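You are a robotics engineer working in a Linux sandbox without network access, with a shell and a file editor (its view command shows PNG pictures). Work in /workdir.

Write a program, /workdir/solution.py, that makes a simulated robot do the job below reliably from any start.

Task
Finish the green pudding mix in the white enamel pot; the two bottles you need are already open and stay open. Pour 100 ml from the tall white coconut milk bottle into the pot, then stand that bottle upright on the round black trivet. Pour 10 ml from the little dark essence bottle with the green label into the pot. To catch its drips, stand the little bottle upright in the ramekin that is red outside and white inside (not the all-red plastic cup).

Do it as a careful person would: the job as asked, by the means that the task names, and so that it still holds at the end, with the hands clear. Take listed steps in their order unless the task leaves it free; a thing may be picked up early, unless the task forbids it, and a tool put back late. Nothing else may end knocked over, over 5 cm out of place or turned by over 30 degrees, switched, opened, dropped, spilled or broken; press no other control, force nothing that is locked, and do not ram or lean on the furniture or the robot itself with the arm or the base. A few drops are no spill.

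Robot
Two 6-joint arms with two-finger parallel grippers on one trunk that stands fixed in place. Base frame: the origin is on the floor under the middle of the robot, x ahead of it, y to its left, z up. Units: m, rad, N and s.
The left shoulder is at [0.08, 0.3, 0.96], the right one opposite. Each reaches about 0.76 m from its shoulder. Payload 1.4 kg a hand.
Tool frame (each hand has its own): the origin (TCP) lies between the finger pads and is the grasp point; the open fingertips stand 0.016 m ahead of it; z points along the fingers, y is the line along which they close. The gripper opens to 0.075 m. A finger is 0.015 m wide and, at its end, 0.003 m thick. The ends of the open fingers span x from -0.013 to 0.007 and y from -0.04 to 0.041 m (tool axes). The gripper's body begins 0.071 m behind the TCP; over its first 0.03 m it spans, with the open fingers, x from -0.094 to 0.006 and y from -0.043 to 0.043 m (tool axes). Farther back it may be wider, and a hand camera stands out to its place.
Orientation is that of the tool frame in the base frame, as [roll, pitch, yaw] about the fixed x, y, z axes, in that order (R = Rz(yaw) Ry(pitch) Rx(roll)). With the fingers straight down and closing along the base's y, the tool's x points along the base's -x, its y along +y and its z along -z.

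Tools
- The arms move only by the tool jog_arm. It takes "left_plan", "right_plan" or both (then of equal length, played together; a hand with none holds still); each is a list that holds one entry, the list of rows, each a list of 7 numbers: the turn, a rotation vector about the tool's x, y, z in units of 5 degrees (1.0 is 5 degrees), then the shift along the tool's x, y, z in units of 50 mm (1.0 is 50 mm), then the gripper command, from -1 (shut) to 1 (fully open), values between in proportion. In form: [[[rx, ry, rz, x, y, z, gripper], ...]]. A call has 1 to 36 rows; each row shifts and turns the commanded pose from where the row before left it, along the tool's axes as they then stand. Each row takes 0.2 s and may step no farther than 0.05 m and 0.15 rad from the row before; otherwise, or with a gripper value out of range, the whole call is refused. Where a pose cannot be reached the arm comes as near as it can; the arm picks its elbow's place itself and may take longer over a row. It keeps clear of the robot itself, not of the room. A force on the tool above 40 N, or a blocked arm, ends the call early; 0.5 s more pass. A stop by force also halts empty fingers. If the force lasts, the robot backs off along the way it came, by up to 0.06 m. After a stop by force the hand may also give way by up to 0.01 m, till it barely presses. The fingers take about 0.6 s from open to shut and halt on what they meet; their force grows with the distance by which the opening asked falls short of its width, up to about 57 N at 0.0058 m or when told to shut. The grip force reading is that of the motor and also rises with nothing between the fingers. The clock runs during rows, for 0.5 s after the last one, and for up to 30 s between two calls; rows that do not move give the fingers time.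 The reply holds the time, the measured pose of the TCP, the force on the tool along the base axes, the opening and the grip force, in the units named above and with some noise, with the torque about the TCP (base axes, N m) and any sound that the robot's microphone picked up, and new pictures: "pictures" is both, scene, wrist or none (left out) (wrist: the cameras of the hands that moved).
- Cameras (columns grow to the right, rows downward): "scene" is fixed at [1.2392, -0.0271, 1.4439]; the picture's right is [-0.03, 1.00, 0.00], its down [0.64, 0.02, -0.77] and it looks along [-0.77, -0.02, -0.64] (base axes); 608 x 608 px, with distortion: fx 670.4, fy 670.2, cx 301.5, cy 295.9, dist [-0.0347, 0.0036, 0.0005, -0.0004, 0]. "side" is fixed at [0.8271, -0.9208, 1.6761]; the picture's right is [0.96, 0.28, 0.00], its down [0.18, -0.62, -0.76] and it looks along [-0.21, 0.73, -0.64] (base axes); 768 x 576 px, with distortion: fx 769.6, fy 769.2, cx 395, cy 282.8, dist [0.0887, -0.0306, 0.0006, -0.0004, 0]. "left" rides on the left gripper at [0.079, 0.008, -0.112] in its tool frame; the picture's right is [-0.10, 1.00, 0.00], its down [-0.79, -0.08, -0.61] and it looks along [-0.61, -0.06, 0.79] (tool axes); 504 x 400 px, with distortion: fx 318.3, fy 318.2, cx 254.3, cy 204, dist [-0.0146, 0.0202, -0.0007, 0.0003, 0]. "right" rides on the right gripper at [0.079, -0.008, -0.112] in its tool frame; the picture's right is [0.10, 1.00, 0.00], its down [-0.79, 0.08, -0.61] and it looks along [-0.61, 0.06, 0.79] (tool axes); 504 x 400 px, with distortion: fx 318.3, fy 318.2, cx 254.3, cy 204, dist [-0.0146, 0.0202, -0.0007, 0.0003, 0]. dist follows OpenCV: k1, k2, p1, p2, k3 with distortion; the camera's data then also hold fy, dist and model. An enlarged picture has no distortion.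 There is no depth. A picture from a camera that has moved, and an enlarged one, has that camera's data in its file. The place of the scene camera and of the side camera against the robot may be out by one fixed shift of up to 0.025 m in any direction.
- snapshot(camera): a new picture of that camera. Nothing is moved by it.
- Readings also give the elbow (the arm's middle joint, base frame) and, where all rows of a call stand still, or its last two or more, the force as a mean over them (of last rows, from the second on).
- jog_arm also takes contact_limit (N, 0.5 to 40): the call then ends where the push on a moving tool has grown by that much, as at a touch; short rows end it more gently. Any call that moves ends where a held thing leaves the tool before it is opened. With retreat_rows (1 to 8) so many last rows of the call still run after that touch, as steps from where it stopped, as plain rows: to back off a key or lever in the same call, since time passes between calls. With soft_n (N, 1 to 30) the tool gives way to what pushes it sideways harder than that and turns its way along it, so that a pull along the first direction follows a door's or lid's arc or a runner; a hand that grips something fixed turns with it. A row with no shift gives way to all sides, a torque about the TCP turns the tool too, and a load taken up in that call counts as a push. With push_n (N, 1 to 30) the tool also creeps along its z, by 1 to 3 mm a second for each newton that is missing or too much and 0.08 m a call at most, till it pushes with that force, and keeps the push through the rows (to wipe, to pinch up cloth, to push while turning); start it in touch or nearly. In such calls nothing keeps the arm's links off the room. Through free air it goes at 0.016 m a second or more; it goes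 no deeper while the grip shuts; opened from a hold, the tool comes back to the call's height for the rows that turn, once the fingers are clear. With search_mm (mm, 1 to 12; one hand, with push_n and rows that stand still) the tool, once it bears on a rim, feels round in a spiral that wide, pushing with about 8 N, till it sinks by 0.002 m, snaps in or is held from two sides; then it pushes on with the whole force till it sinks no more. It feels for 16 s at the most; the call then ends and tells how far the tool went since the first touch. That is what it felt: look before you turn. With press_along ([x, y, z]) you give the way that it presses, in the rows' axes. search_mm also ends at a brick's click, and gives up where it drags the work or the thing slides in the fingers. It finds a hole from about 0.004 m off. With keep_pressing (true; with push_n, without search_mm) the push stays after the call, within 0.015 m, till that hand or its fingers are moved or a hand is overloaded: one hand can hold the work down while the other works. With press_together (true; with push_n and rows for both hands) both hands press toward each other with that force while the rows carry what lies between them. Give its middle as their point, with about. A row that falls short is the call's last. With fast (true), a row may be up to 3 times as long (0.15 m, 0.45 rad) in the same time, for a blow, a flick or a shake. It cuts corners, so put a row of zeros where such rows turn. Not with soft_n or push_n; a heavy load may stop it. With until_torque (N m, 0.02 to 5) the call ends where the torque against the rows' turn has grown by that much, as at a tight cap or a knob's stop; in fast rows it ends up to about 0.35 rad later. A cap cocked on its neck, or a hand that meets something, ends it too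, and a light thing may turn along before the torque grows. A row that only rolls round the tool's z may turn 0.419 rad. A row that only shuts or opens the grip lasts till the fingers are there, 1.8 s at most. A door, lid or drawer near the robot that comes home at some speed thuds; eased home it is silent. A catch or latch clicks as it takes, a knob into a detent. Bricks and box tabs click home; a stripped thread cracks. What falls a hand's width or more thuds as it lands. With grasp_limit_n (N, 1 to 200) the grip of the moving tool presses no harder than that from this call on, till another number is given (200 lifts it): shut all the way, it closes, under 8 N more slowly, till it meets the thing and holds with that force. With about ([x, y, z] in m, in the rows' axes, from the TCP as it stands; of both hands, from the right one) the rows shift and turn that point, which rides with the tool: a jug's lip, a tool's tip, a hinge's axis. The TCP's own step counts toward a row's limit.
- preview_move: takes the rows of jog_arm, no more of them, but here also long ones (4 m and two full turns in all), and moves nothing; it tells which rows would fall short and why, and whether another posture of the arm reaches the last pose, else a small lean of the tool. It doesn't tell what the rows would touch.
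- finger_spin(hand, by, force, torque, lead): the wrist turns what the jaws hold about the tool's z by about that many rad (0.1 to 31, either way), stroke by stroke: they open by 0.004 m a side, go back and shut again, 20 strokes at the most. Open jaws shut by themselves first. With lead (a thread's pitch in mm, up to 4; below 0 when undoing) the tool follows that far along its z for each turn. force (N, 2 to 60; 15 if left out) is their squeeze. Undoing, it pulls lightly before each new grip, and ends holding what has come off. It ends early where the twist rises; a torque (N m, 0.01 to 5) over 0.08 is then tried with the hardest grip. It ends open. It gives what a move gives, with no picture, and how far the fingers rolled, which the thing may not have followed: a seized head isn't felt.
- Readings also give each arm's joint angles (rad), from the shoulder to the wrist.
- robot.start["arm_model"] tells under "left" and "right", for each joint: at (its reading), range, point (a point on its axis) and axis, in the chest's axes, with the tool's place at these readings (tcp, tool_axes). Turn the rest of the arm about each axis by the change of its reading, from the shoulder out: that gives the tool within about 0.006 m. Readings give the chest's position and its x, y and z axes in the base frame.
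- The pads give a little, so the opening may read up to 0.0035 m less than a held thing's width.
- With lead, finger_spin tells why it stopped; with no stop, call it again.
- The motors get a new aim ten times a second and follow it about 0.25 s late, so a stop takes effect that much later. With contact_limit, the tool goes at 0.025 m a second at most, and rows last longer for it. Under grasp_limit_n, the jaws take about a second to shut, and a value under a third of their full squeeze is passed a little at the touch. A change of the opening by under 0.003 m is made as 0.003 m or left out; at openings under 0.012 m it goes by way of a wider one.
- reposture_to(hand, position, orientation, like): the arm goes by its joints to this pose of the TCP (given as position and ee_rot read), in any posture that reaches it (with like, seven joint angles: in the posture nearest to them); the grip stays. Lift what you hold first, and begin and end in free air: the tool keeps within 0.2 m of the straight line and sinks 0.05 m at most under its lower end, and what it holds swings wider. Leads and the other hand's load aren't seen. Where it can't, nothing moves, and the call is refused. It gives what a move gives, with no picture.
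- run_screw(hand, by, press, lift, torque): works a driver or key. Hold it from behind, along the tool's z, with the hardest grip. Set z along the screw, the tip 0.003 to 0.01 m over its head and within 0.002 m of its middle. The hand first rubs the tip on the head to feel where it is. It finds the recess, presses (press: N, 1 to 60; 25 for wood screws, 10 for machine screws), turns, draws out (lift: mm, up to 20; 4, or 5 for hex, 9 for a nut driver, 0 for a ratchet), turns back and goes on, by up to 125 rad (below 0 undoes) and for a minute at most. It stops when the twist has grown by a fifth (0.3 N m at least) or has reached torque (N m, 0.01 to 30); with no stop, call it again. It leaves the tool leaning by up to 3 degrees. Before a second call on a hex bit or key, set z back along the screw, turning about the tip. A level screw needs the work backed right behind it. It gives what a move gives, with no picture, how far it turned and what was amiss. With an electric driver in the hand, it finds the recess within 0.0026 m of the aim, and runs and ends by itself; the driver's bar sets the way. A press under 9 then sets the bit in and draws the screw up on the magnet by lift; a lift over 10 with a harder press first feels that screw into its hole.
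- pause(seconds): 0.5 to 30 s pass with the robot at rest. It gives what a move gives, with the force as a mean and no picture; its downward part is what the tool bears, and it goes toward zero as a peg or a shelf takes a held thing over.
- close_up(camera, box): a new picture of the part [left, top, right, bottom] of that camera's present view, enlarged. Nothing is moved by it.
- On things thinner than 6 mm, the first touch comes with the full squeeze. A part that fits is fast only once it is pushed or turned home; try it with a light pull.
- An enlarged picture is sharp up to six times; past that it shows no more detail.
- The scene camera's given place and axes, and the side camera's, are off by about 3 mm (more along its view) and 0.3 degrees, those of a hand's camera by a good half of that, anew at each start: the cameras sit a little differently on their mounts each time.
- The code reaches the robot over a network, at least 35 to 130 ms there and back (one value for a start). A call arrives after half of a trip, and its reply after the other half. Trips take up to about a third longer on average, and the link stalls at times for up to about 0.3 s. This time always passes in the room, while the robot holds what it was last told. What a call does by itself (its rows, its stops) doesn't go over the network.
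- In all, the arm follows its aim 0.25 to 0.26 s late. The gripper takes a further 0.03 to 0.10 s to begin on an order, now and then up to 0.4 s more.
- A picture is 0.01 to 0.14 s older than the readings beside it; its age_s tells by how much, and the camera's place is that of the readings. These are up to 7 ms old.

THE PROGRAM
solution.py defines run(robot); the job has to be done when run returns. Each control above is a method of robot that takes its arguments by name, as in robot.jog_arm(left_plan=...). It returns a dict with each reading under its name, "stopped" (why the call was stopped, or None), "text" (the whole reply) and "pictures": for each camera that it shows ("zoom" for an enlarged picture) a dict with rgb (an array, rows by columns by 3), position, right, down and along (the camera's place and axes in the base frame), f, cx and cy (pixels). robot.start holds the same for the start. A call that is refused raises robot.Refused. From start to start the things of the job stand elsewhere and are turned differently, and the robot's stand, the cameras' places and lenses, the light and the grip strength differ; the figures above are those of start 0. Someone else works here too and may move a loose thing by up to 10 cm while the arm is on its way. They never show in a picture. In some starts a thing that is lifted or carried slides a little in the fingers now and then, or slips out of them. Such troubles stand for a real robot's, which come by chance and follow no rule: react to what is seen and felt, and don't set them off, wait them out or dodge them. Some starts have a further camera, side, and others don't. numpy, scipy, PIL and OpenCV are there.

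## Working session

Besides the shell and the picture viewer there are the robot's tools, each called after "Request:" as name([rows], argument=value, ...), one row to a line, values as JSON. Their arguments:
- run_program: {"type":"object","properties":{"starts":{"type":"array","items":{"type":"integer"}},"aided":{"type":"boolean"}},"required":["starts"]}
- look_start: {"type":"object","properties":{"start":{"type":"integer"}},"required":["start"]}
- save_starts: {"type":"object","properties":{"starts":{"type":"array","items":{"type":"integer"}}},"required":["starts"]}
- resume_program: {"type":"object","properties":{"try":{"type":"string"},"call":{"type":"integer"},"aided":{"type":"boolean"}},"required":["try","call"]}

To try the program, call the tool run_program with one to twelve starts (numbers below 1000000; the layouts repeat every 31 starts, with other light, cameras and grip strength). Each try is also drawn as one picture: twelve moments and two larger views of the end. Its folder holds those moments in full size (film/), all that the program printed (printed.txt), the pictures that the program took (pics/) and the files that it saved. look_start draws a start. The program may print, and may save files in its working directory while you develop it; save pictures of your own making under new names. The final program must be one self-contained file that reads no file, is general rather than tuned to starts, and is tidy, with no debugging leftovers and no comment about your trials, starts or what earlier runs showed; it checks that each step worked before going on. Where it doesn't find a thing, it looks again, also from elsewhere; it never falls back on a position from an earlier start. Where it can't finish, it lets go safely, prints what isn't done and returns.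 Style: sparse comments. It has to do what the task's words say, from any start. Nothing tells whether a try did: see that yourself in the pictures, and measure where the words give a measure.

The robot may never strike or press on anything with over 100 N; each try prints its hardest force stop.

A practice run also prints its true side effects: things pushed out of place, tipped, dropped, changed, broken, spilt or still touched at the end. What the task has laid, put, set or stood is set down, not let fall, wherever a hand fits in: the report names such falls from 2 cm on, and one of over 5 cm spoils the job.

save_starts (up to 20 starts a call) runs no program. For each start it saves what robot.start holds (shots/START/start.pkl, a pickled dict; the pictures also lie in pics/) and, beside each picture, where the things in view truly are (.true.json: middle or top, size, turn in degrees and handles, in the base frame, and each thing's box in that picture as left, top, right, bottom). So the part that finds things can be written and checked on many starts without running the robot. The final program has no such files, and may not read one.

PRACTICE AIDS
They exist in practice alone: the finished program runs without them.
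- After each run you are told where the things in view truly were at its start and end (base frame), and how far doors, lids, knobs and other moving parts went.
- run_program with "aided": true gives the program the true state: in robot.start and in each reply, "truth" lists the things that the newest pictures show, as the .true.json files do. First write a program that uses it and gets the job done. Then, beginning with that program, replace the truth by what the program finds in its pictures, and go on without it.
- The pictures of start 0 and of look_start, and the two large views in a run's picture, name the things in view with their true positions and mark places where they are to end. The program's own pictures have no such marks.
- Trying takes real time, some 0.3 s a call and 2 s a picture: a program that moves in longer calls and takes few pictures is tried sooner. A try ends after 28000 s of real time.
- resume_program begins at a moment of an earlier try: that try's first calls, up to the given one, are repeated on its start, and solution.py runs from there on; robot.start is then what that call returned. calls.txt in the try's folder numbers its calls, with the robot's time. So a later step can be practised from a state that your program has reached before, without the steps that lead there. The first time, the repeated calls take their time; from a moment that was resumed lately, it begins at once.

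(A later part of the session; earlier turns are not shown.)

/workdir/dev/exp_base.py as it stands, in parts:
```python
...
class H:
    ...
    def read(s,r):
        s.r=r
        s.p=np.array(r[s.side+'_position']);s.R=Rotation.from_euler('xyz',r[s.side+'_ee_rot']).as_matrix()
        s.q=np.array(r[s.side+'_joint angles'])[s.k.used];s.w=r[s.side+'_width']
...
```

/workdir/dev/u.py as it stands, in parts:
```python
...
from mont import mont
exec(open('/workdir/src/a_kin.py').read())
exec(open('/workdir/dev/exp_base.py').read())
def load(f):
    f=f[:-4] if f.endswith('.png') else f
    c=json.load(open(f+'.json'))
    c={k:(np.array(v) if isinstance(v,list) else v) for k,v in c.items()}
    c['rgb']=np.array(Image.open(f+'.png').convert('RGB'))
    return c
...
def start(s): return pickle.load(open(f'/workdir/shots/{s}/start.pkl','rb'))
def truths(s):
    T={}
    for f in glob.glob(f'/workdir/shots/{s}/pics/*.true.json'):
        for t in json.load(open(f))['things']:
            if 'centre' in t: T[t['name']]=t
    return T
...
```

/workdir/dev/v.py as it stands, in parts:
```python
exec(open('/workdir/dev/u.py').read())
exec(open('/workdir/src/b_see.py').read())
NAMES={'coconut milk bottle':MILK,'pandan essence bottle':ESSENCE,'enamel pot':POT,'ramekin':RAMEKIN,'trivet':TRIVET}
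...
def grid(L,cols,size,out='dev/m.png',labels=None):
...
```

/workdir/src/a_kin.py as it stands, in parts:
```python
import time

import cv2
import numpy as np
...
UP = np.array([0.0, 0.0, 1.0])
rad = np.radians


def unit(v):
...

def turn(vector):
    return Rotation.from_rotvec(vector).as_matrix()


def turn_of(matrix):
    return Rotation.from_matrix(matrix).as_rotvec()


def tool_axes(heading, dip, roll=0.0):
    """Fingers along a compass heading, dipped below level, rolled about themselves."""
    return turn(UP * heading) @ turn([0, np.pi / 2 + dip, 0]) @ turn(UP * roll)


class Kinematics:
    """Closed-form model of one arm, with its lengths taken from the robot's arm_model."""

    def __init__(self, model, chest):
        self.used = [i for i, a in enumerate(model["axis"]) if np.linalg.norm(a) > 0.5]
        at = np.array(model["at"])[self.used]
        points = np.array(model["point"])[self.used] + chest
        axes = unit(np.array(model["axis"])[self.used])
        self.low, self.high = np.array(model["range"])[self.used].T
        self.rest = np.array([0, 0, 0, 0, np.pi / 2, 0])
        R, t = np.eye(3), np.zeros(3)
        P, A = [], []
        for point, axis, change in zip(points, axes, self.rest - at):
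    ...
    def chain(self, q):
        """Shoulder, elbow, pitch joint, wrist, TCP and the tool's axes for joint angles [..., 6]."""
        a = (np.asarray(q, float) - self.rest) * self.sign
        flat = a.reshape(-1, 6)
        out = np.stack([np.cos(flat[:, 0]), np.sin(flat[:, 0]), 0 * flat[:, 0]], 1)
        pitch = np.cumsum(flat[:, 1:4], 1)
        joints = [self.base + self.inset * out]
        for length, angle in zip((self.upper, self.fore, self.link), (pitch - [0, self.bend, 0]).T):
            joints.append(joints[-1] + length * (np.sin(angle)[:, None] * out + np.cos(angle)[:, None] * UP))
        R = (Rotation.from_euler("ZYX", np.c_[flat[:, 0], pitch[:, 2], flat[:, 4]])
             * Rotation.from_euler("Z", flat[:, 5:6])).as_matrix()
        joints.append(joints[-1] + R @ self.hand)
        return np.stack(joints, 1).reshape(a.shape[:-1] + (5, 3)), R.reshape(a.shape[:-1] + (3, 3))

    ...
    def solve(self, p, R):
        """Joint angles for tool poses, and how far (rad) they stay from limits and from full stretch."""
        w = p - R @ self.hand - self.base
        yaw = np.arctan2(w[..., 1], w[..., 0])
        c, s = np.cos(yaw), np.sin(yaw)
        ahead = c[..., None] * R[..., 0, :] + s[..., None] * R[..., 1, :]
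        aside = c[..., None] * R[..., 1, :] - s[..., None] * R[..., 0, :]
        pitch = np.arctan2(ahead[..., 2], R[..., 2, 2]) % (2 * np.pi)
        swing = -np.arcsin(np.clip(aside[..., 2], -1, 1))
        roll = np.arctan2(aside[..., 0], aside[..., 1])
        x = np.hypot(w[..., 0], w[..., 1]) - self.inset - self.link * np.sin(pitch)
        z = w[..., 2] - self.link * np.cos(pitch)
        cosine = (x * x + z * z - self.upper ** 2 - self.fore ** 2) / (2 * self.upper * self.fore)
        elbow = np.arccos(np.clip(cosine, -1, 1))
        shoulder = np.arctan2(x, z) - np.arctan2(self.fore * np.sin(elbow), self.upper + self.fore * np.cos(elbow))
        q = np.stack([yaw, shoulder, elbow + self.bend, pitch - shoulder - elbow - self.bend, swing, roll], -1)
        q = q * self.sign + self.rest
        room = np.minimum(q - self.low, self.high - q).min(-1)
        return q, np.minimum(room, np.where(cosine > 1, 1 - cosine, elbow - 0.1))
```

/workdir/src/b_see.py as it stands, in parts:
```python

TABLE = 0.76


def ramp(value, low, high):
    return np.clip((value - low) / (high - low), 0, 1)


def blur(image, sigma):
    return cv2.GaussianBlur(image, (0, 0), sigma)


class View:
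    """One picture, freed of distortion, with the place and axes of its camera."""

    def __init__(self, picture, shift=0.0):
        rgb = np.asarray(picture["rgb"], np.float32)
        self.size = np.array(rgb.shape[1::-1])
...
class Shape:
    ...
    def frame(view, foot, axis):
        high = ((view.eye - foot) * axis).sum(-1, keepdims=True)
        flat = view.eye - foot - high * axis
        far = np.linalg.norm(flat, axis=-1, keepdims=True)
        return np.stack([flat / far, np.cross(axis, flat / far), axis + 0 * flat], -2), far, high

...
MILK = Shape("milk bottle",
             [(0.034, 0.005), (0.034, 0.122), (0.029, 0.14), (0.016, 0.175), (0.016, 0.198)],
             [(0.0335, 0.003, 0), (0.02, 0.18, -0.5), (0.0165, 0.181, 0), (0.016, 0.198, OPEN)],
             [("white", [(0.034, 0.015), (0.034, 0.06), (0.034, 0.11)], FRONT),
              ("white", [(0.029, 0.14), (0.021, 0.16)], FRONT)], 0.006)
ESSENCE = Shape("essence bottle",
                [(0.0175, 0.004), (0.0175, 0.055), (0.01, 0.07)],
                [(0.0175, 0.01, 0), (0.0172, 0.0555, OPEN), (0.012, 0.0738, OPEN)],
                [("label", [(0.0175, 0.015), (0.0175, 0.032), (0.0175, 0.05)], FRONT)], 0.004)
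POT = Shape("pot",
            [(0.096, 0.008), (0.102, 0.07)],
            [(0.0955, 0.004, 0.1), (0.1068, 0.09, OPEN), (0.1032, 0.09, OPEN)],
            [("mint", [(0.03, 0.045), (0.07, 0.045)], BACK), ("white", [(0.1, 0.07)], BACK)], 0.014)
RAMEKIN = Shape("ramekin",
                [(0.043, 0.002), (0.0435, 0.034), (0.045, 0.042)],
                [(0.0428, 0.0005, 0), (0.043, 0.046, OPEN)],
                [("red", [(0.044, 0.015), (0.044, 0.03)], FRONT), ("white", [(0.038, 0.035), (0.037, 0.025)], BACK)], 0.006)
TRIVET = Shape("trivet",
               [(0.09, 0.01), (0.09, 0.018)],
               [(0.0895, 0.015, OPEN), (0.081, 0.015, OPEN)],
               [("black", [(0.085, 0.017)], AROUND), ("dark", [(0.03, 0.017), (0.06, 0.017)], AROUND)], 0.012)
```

```bash
cd /workdir && cat > dev/t.py <<'E'
exec(open('/workdir/dev/v.py').read())
A={}
for s in range(40):
    for n,t in truths(s).items(): A.setdefault(n,[]).append([*t['centre']]);A[n,'x']=t
for n,v in A.items():
    if type(n)==str: v=np.array(v);print(n,len(v),v.min(0)[:3],v.max(0)[:3],{k:x for k,x in A[n,'x'].items() if k not in('name','centre','box')})
L=[start(s)['pictures']['scene']['rgb'] for s in (0,1,2,5,12,14)]
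grid(L,3,600)
E
python dev/t.py
```

```text
coconut milk bottle 40 [ 0.47  -0.23   0.859] [0.792 0.023 0.859] {'size': [0.068, 0.068, 0.198], 'yaw': -45.0, 'tilt': 0, 'foot_top_z': [0.76, 0.958]}
enamel pot 40 [ 0.603 -0.121  0.806] [0.758 0.205 0.806] {'size': [0.258, 0.21, 0.092], 'yaw': -45.0, 'tilt': 0, 'foot_top_z': [0.76, 0.852]}
pandan essence bottle 40 [0.277 0.004 0.805] [0.602 0.27  0.805] {'size': [0.035, 0.035, 0.09], 'yaw': -93.0, 'tilt': 0, 'foot_top_z': [0.76, 0.85]}
ramekin 40 [ 0.234 -0.139  0.783] [0.552 0.257 0.783] {'size': [0.09, 0.088, 0.046], 'yaw': 109.0, 'tilt': 0, 'foot_top_z': [0.76, 0.806]}
fluted pudding mould 39 [0.352 0.338 0.795] [0.738 0.444 0.795] {'size': [0.208, 0.205, 0.071], 'yaw': -45.0, 'tilt': 0, 'foot_top_z': [0.76, 0.831]}
gas knob 35 [0.154 0.421 0.807] [0.656 0.589 0.807] {'handles': [[0.183, 0.45, 0.807]], 'moves': 'turns', 'axis': [-0.71, -0.71, 0.0], 'pivot': [0.222, 0.49, 0.807], 'now': 0.0, 'shut_open': [0.0, 170.0]}
cartridge cover 34 [0.312 0.532 0.842] [0.773 0.64  0.842] {'handles': [[0.276, 0.594, 0.853]], 'moves': 'turns', 'axis': [0.71, 0.71, 0.0], 'pivot': [0.319, 0.523, 0.822], 'now': -0.0, 'shut_open': [0.0, 120.0]}
cartridge lock 33 [0.331 0.512 0.798] [0.78  0.631 0.798] {'handles': [[0.258, 0.441, 0.788]], 'moves': 'slides', 'axis': [-0.71, -0.71, 0.0], 'now': 0.0, 'shut_open': [0.0, 0.01]}
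trivet 38 [ 0.403 -0.285  0.769] [0.698 0.042 0.769] {'size': [0.18, 0.18, 0.018], 'yaw': -127.0, 'tilt': 0, 'foot_top_z': [0.76, 0.778]}
banana slice 36 [0.479 0.48  0.768] [0.632 0.586 0.768] {'size': [0.029, 0.029, 0.008], 'yaw': 125.0, 'tilt': 0, 'foot_top_z': [0.764, 0.772]}
lid 40 [ 0.552 -0.269  0.767] [0.8   0.403 0.768] {'size': [0.024, 0.024, 0.014], 'yaw': -45.0, 'tilt': 0, 'foot_top_z': [0.76, 0.774]}
gas cartridge 5 [0.295 0.564 0.807] [0.33  0.634 0.807] {'size': [0.066, 0.066, 0.197], 'yaw': -45.0, 'tilt': 90, 'foot_top_z': [0.773, 0.841]}
ladle 4 [ 0.36  -0.417  0.802] [ 0.675 -0.312  0.802] {'size': [0.126, 0.081, 0.299], 'yaw': -101.0, 'tilt': 81, 'foot_top_z': [0.715, 0.889], 'handles': [[0.626, -0.359, 0.777]]}
spoon 4 [ 0.438 -0.4    0.769] [ 0.77  -0.35   0.769] {'size': [0.189, 0.039, 0.018], 'yaw': -90.0, 'tilt': 0, 'foot_top_z': [0.76, 0.778], 'handles': [[0.72, -0.374, 0.768]]}
plate for the banana slices 6 [0.525 0.49  0.77 ] [0.596 0.596 0.77 ] {'size': [0.204, 0.204, 0.02], 'yaw': -45.0, 'tilt': 0, 'foot_top_z': [0.76, 0.78]}
measuring jug 1 [ 0.535 -0.472  0.832] [ 0.535 -0.472  0.832] {'size': [0.173, 0.12, 0.145], 'yaw': -125.0, 'tilt': 0, 'foot_top_z': [0.76, 0.905], 'handles': [[0.489, -0.537, 0.84]]}
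kitchen scale 1 [ 0.216 -0.548  0.769] [ 0.216 -0.548  0.769] {'size': [0.17, 0.22, 0.018], 'yaw': -135.0, 'tilt': 0, 'foot_top_z': [0.76, 0.778]}
kitchen scale tare button 1 [ 0.116 -0.526  0.779] [ 0.116 -0.526  0.779] {'handles': [[0.116, -0.526, 0.781]], 'moves': 'slides', 'axis': [0.0, 0.0, -1.0], 'now': -0.0, 'shut_open': [0.0, 0.002]}
whisk 1 [ 0.82  -0.222  0.784] [ 0.82  -0.222  0.784] {'size': [0.306, 0.063, 0.061], 'yaw': -137.0, 'tilt': 18, 'foot_top_z': [0.735, 0.833]}
```

View /workdir/dev/m.png

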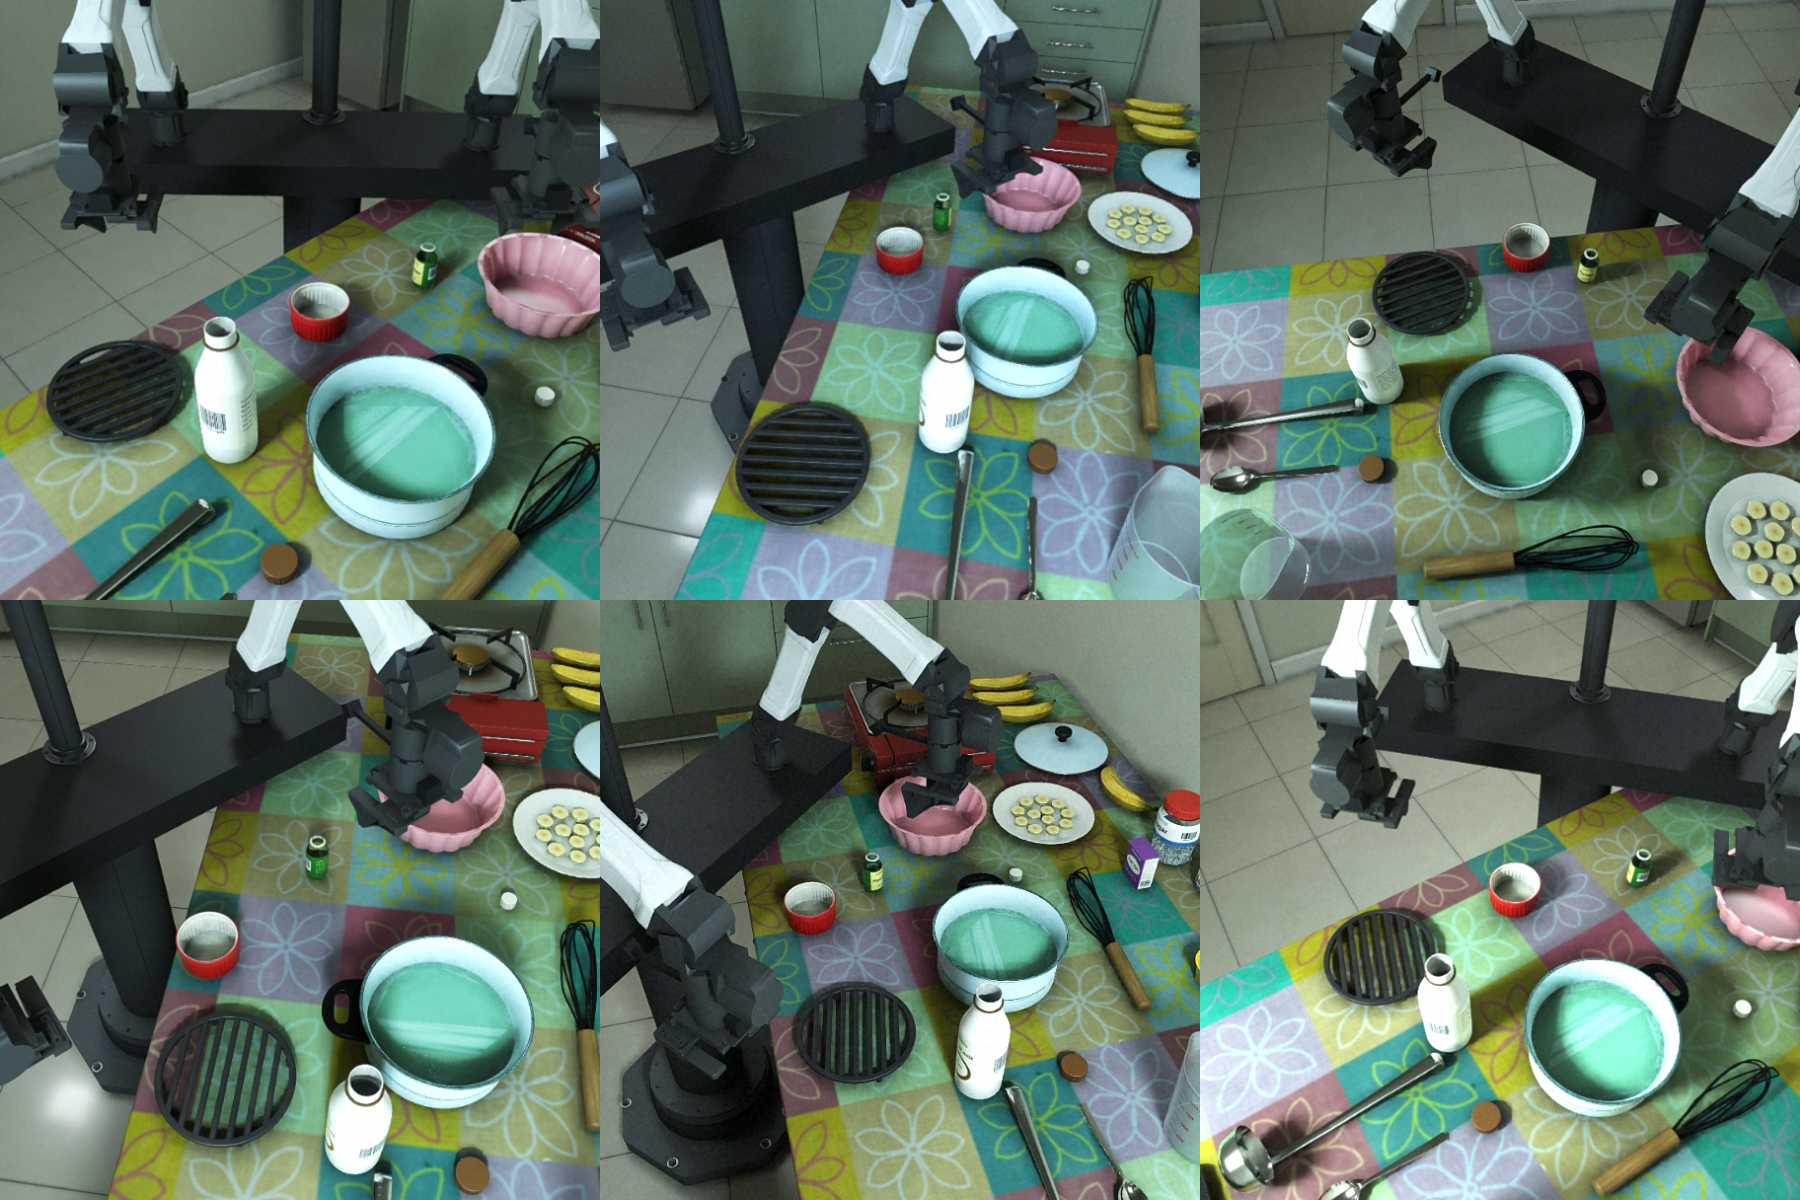

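```bash
cd /workdir
cat > dev/t.py <<'E'
exec(open('/workdir/dev/v.py').read())
st=start(0);k=Kinematics(st['arm_model']['right'],np.array(st['chest position']))
print(k.base,k.inset,k.upper,k.fore,k.bend,k.link,k.hand,k.sign)
for side in('left','right'):
    k=Kinematics(st['arm_model'][side],np.array(st['chest position']))
    print(k.solve(np.array(st[side+'_position']),Rotation.from_euler('xyz',st[side+'_ee_rot']).as_matrix()),np.array(st[side+'_joint angles'])[k.used])
print({c:{a:(b.shape if a=='rgb' else b) for a,b in p.items()} for c,p in st['pictures'].items() if c=='left'})
print(load('runs/008_start0/pics/004_zoom')['rgb'].shape,load('runs/006_start0/pics/021_zoom')['rgb'].shape,load('runs/006_start0/pics/021_zoom')['f'])
F=['004_start0/pics/002_right','004_start0/pics/003_right','004_start0/pics/004_right','004_start0/pics/007_right','005_start0/pics/010_right','007_start14/pics/007_left','007_start14/pics/010_left','007_start14/pics/012_left']
grid([load('runs/'+f)['rgb'] for f in F],4,504)
im=np.array(Image.open('dev/m.png'));Image.fromarray(np.vstack([im[:400],im[504:904]])).save('dev/m.png')
E
python dev/t.py
```

```text
[ 0.06   -0.3     0.9599] 0.020000244221732244 0.2639927837799385 0.2522838877138214 0.24013260530264133 0.07399384592349123 [0.0439 0.     0.1663] [1. 1. 1. 1. 1. 1.]
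(array([-0.0042,  0.4619,  1.6126,  1.0811,  1.5633, -0.0058]), np.float64(0.4548286361846263)) [-0.005  0.461  1.614  1.08   1.564 -0.005]
(array([ 0.0064,  0.4671,  1.628 ,  1.0415,  1.5774, -0.0042]), np.float64(0.49434917199688155)) [ 0.005  0.468  1.627  1.042  1.578 -0.003]
{'left': {'position': array([0.3162, 0.3099, 1.0044]), 'right': array([ 0.0981,  0.9951, -0.0065]), 'down': array([ 0.7948, -0.0744,  0.6022]), 'along': array([ 0.5989, -0.0643, -0.7983]), 'f': 318.3, 'cx': 254.3, 'cy': 204.0, 'fy': 318.2, 'dist': array([-0.0146,  0.0202, -0.0007,  0.0003,  0.    ]), 'model': 'radial', 'age_s': 0.054, 'rgb': (400, 504, 3)}}
(608, 608, 3) (608, 608, 3) 3017.6
```

View /workdir/dev/m.png

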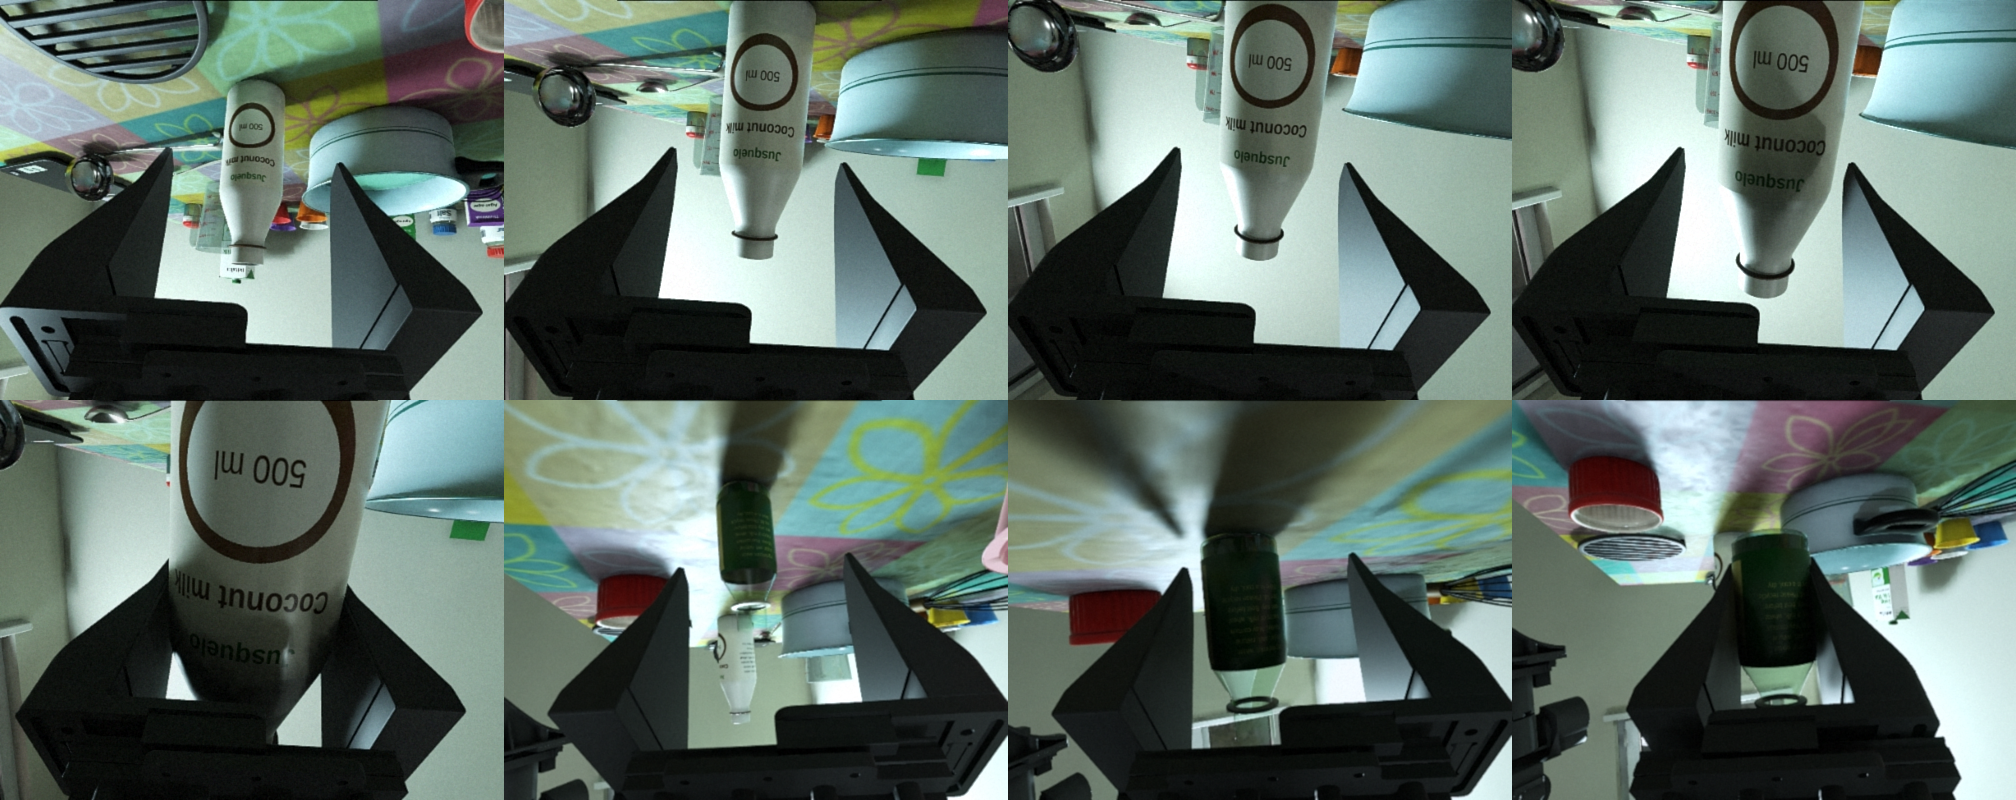

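```bash
cd /workdir && python - <<'E'
s=open('src/a_kin.py').read()
s=s.replace('''import time

import cv2''','''from collections import namedtuple

import cv2''')
s=s.replace('''rad = np.radians

''','''TABLE = 0.76
rad = np.radians
norm = np.linalg.norm


class Trouble(Exception):
    """A step did not work."""


class Slipped(Trouble):
    """The bottle has left the fingers."""

''')
s=s.replace('np.linalg.norm(','norm(')
s=s.replace('''def turn(vector):''','''def ramp(value, low, high):
    return np.clip((value - low) / (high - low), 0, 1)


def bearing(v):
    return np.arctan2(v[..., 1], v[..., 0])


def level(heading):
    return np.stack([np.cos(heading), np.sin(heading), 0 * heading], -1)


def turn(vector):''')
s=s.replace('''    return turn(UP * heading) @ turn([0, np.pi / 2 + dip, 0]) @ turn(UP * roll)
''','''    angles = np.stack(np.broadcast_arrays(heading, np.pi / 2 + dip, roll), -1)
    return Rotation.from_euler("ZYZ", angles.reshape(-1, 3)).as_matrix().reshape(angles.shape + (3,))
''')
s=s.replace('''its lengths taken from the robot's arm_model."""
''','''its lengths taken from the robot's arm_model."""

    LEAST_BEND = 0.255  # a straighter elbow wobbles
''')
s=s.replace("out = np.stack([np.cos(flat[:, 0]), np.sin(flat[:, 0]), 0 * flat[:, 0]], 1)","out = level(flat[:, 0])")
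s=s.replace("yaw = np.arctan2(w[..., 1], w[..., 0])","yaw = bearing(w)")
s=s.replace("np.where(cosine > 1, 1 - cosine, elbow - 0.1))","elbow - self.LEAST_BEND + np.minimum(1 - cosine, 0))")
open('src/a_kin.py','w').write(s)
s=open('src/b_see.py').read()
s=s.replace('''TABLE = 0.76


def ramp(value, low, high):
    return np.clip((value - low) / (high - low), 0, 1)


''','').replace('np.linalg.norm(','norm(')
open('src/b_see.py','w').write(s)
E
head -8 src/b_see.py
cat > src/c_arm.py <<'E'


class Grip(namedtuple("Grip", "shape dip height ahead")):
    """A bottle in the fingers: their dip when it stands, and where their line meets its axis."""

    @property
    def axis(self):
        return -np.array([np.cos(self.dip), 0, np.sin(self.dip)])

    def point(self, height):
        """A point of the bottle's axis, in the tool frame."""
        return UP * self.ahead + np.multiply.outer(height - self.height, self.axis)

    def pose(self, foot, heading, back=0.0, up=0.0, dip=0.0):
        """The tool's pose for a bottle standing at foot, or one drawn back, raised and dipped from there."""
        R = tool_axes(heading, self.dip + dip)
        return foot + UP * (self.height + up) - R[..., 2] * (self.ahead + back), R


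class Arm:
    """Moves one soft arm along joint paths, making up for friction and for the sag under a load."""

    FRICTION = np.array([0.004, 0.011, 0.011, 0.009, 0.006, 0.006])
    STIFFNESS = np.array([80.0, 80.0, 80.0, 10.0, 10.0, 10.0])
    OPEN = 0.075
    # Balls (x, y, z, radius) that fill the hand; those of a finger count y from its pad.
    FINGER = np.array([(-0.003, 0, 0.005, 0.011), (-0.012, 0.002, -0.028, 0.02), (-0.008, 0.006, -0.062, 0.02),
                       (-0.045, 0.006, -0.058, 0.022), (-0.078, 0.006, -0.068, 0.02)])
    BODY = np.array([(-0.044, 0, -0.1, 0.055), (-0.044, 0, -0.15, 0.045), (0.04, 0, -0.115, 0.015), (0.09, 0, -0.118, 0.018)])

    def __init__(self, robot, side):
        self.robot, self.side = robot, side
        self.kin = Kinematics(robot.start["arm_model"][side], np.array(robot.start["chest position"]))
        self.bias = np.eye(3)  # turn from the tool's axes as read to the true ones
        self.trim, self.way = np.zeros(6), np.zeros(6)
        self.opening, self.grip, self.mass = self.OPEN, None, 0.0
        self.read(robot.start)
        self.aim = self.kin.pose(self.q)

    def read(self, reply):
        R = Rotation.from_euler("xyz", reply[self.side + "_ee_rot"]).as_matrix()
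        self.q = self.kin.solve(np.array(reply[self.side + "_position"]), R)[0]
        self.width, self.time = reply[self.side + "_width"], reply["time_s"]

    def pose(self, q=None):
        p, R = self.kin.pose(self.q if q is None else q)
        return p, R @ self.bias

    def solve(self, p, R):
        return self.kin.solve(p, R @ self.bias.T)

    def held(self, q=None):
        """Foot and axis of the bottle in the hand."""
        p, R = self.pose(q)
        return p + R @ self.grip.point(0.0), R @ self.grip.axis

    def balls(self, q, grip=None):
        """Middles and radii of balls that fill the arm and the bottle in its hand."""
        joints, R = self.kin.chain(q)
        finger = self.FINGER + [0, grip.shape.radius if grip else self.OPEN / 2, 0, 0]
        hand = [self.BODY, finger, finger * [1, -1, 1, 1]]
        if grip:
            heights = np.linspace(0.6 * grip.shape.radius, grip.shape.height - 0.01, 6)
            hand.append(np.c_[grip.point(heights), np.interp(heights, *grip.shape.outline.T[::-1])])
        hand = np.vstack(hand)
        along = np.r_[np.linspace(0.4, 2, 9), 3]
        links = np.maximum(0, 1 - np.abs(along[:, None] - np.arange(5))) @ joints
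        middles = joints[..., 4:, :] + hand[:, :3] @ np.swapaxes(R @ self.bias, -1, -2)
        return np.concatenate([middles, links], -2), np.r_[hand[:, 3], np.full(len(along), 0.045)]

    def sag(self, q):
        """How far each joint gives for a kilogram of bottle."""
        p, R = self.kin.pose(q + np.vstack([np.zeros(6), 1e-4 * np.eye(6)]))
        z = (p + R @ (self.grip.point(0.35 * self.grip.shape.height) if self.grip else np.zeros(3)))[:, 2]
        return -9.81 * (z[1:] - z[0]) / 1e-4 / self.STIFFNESS

    def rows_to(self, q):
        p, R = self.kin.pose(q)
        shift, spin = p - self.aim[0], turn_of(self.aim[1].T @ R)
        count = int(max(norm(shift) / 0.048, norm(spin) / 0.145)) + 1
        rows = [[*spin / count / rad(5), *shift @ self.aim[1] @ turn(spin * i / count) / count / 0.05] for i in range(count)]
        self.aim = p, R
        return rows

    def send(self, rows):
        for first in range(0, len(rows), 36):
            plan = [[*map(float, row), 2 * self.opening / self.OPEN - 1] for row in rows[first:first + 36]]
            reply = self.robot.jog_arm(**{self.side + "_plan": [plan]})
            self.read(reply)
            if reply["stopped"]:
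                self.aim, self.way = self.kin.pose(self.q), np.zeros(6)
            if self.grip and self.width < self.grip.shape.radius:
                self.grip, self.mass = None, 0.0
                raise Slipped("the bottle slipped out of the fingers")
            if reply["stopped"]:
                raise Trouble(reply["stopped"])

    def wait(self, seconds):
        self.send([[0.0] * 6] * max(1, round(seconds / 0.2)))

    def set_opening(self, opening):
        self.opening = opening
        self.wait(0.8)

    def follow(self, path, pace=1.0, mass=None, wait=0.2, free=True):
        """Runs along a path of joint angles, while the load changes to mass. Free: nothing is touched at its end."""
        path = np.vstack([self.q, path])
        p, R = self.kin.pose(path)
        steps = np.maximum(norm(np.diff(p, axis=0), axis=1) / 0.03, norm(np.diff(R, axis=0), axis=(1, 2)) / 0.13)
        effort = np.r_[0, np.cumsum(steps + 1e-9)]
        t = np.linspace(0, 1, int(effort[-1] / pace) + 3)[1:]
        t = t * t * (3 - 2 * t)
        goals = np.transpose([np.interp(t * effort[-1], effort, joint) for joint in path.T])
        masses = self.mass + t * (0.0 if mass is None else mass - self.mass)
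        rows = []
        for last, goal, self.mass in zip([self.q, *goals], goals, masses):
            self.way = np.clip(self.way + (goal - last) / 0.002, -1, 1)
            lead = self.FRICTION * self.way - self.mass * self.sag(goal)
            aim = np.clip(goal + lead + self.trim, self.kin.low + 0.01, self.kin.high - 0.01)
            aim += max(0, self.kin.bend + self.kin.LEAST_BEND - aim[2]) * np.array([0, -0.5, 1, -0.5, 0, 0])
            rows += self.rows_to(aim)
        self.send(rows + [[0.0] * 6] * round(wait / 0.2))
        if free:
            self.trim = np.where(np.abs(self.way) > 0.99, aim - lead - self.q, self.trim)

    def settle(self, q, tolerance):
        for _ in range(3):
            if norm(self.pose(q)[0] - self.pose()[0]) > tolerance:
                self.follow(q)

    def line(self, p, R=None, tolerance=1.0, **how):
        p0, R0 = self.pose()
        t = np.linspace(0, 1, 9)[1:, None]
        path = self.solve(p0 + t * (p - p0), R0 @ turn(t * turn_of(R0.T @ (R0 if R is None else R))))[0]
        self.follow(path, **how)
        self.settle(path[-1], tolerance)

    def weigh(self):
        """Takes what the lift has left in the trim to be the bottle's own weight."""
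        sag, weight = self.sag(self.q), self.FRICTION ** -2
        more = max(-self.mass, -(weight * sag) @ self.trim / ((weight * sag) @ sag))
        self.mass, self.trim = self.mass + more, self.trim + more * sag
E
cat > src/e_plan.py <<'E'


Step = namedtuple("Step", "bottle millilitres holder floor mass dips height ahead looks")
STEPS = [
    Step(MILK, 100, TRIVET, 0.018, 0.3, rad([15, 10, 20, 5, 25]), 0.115, 0.003,
         [(0.16, 0.03, rad(27)), (0.085, 0, 0), (0.052, 0, 0)]),
    Step(ESSENCE, 10, RAMEKIN, 0.011, 0.06, rad([32, 36, 40, 45]), 0.046, 0.008,
         [(0.1, 0.03, rad(15)), (0.045, 0, 0), (0, 0, 0)])]
REST_TILT, USUAL_TILT, FULL_TILT = rad([62, 86, 98])


def shortfall(value, wanted):
    """0 from the wanted value on, 1 at none of it, and rising steeply below that."""
    return np.maximum(0, 1 - value / wanted) ** 2 - 50 * np.minimum(0, value / wanted)


def minimise(cost, low, high, count=300):
    """Samples within bounds, ever more closely round the best samples."""
    random = np.random.default_rng(0)
    x = random.uniform(low, high, (3 * count, len(low)))
    for spread in (0.15, 0.1, 0.06, 0.03, 0.015):
        best = x[np.argsort(cost(x))[:20]]
        x = np.vstack([best, best[random.integers(0, 20, count)] + random.normal(0, spread, (count, len(low))) * np.subtract(high, low)])
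        x = np.clip(x, low, high)
    costs = cost(x)
    return x[costs.argmin()], costs.min()


def strain(room, arm, q, margin, grip=None, skip=()):
    """How near joint angles bring the arm to its limits or to the things about; over 1 is too near."""
    return np.maximum(shortfall(margin, 0.12), shortfall(room.clearance(arm, q, grip, skip) - 0.006, 0.03))


def plan_heading(room, arm, grip, foot, offsets, skip):
    """The best heading of the fingers for taking or leaving a bottle by way of these offsets, and its cost."""
    aside = rad(np.arange(-80, 81, 4))
    headings = bearing(foot - arm.kin.base) + aside
    cost = np.max([strain(room, arm, *arm.solve(*grip.pose(foot, headings, *offset)), skip=skip) for offset in offsets], 0)
    cost += 0.5 * aside ** 2
    return headings[cost.argmin()], cost.min()


def plan_pick(room, arm, grip, step):
    offsets = [*step.looks, (0, 0, 0), (0.015, 0.04, 0)]
    return plan_heading(room, arm, grip, room.places[step.bottle], offsets, [step.bottle])


def plan_place(room, arm, grip, step):
    offsets = [(0, 0.06, 0), (0, 0, 0), (0.04, 0, 0), (0.07, 0.02, 0)]
    return plan_heading(room, arm, grip, room.places[step.holder] + UP * step.floor, offsets, [step.bottle, step.holder])


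def plan_pour(room, arm, grip):
    """Joint angles from which a roll of the wrist alone pours into the pot, the way to roll, and the cost."""
    pot = room.places[POT]

    def postures(x):
        aside, dip, dx, dy, high, way = x.T
        tilts = np.array([REST_TILT, USUAL_TILT, FULL_TILT])[:, None]
        rolls = np.arccos(np.clip((np.cos(tilts) - np.sin(grip.dip) * np.sin(dip)) / (np.cos(grip.dip) * np.cos(dip)), -1, 1))
        rolls *= np.sign(way)
        R = tool_axes(bearing(pot - arm.kin.base) + aside, dip, rolls[1])
        mouth = pot + np.c_[dx, dy, POT.height + high] - 0.012 * R @ grip.axis
        q, margin = arm.solve(mouth - R @ grip.point(grip.shape.height), R)
        q = q + np.multiply.outer(rolls - rolls[1], np.eye(6)[5])
        return q, np.minimum(margin - 0.02, arm.kin.high[5] - np.abs(q[2, :, 5]) + 0.03)

    def cost(x):
        q, margin = postures(x)
        aside, dip, dx, dy, high, _ = x.T
        return (strain(room, arm, q, margin, grip, [grip.shape]).max(0) + 0.6 * room.hidden_level(arm, q[0], grip) ** 2
                + 0.2 * aside ** 2 + 0.5 * (dip - grip.dip) ** 2 + (np.hypot(dx, dy) / 0.065) ** 4 + (high / 0.25) ** 2)

    x, least = minimise(cost, [-1.2, -0.1, -0.06, -0.06, 0.02, -1], [1.2, 0.8, 0.06, 0.06, 0.16, 1], 150)
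    return postures(x[None])[0][0, 0], np.sign(x[5]), least


def plan_travel(room, arm, goal, skip=()):
    """A curve of joint angles to the goal that rises or draws back where things are in the way."""
    t = np.linspace(0, 1, 21)[:, None]
    blend = np.hstack([(1 - t) ** 3, 3 * t * (1 - t) ** 2, 3 * t * t * (1 - t), t ** 3])
    ends = np.array([arm.q, goal])
    p, R = arm.pose(ends)
    gaps = room.clearance(arm, ends, arm.grip, skip)
    wanted = np.minimum(0.055, np.minimum(gaps[0] + 0.25 * t, gaps[1] + 0.25 * (1 - t)))[:, 0]

    def paths(x):
        up, back = x[:, :2, None], x[:, 2:, None]
        bends, margin = arm.solve(p + up * UP - back * level(bearing(p - arm.kin.base)), R)
        return blend @ np.stack([arm.q + 0 * bends[:, 0], bends[:, 0], bends[:, 1], goal + 0 * bends[:, 0]], 1), margin.min(1)

    def cost(x):
        path, margin = paths(x)
        lack = (wanted - room.clearance(arm, path, arm.grip, skip)).max(1)
        return shortfall(0.04 - lack, 0.04) + shortfall(margin + 0.3, 0.3) + 0.3 * norm(x, axis=1)

    x, least = minimise(cost, [0, 0, -0.1, -0.1], [0.35, 0.35, 0.3, 0.3], 40)
    if least > 1.2:
        raise Trouble("there is no clear way for the %s arm" % arm.side)
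    return paths(x[None])[0][0]
E
```

```text
def blur(image, sigma):
    return cv2.GaussianBlur(image, (0, 0), sigma)


class View:
    """One picture, freed of distortion, with the place and axes of its camera."""
```

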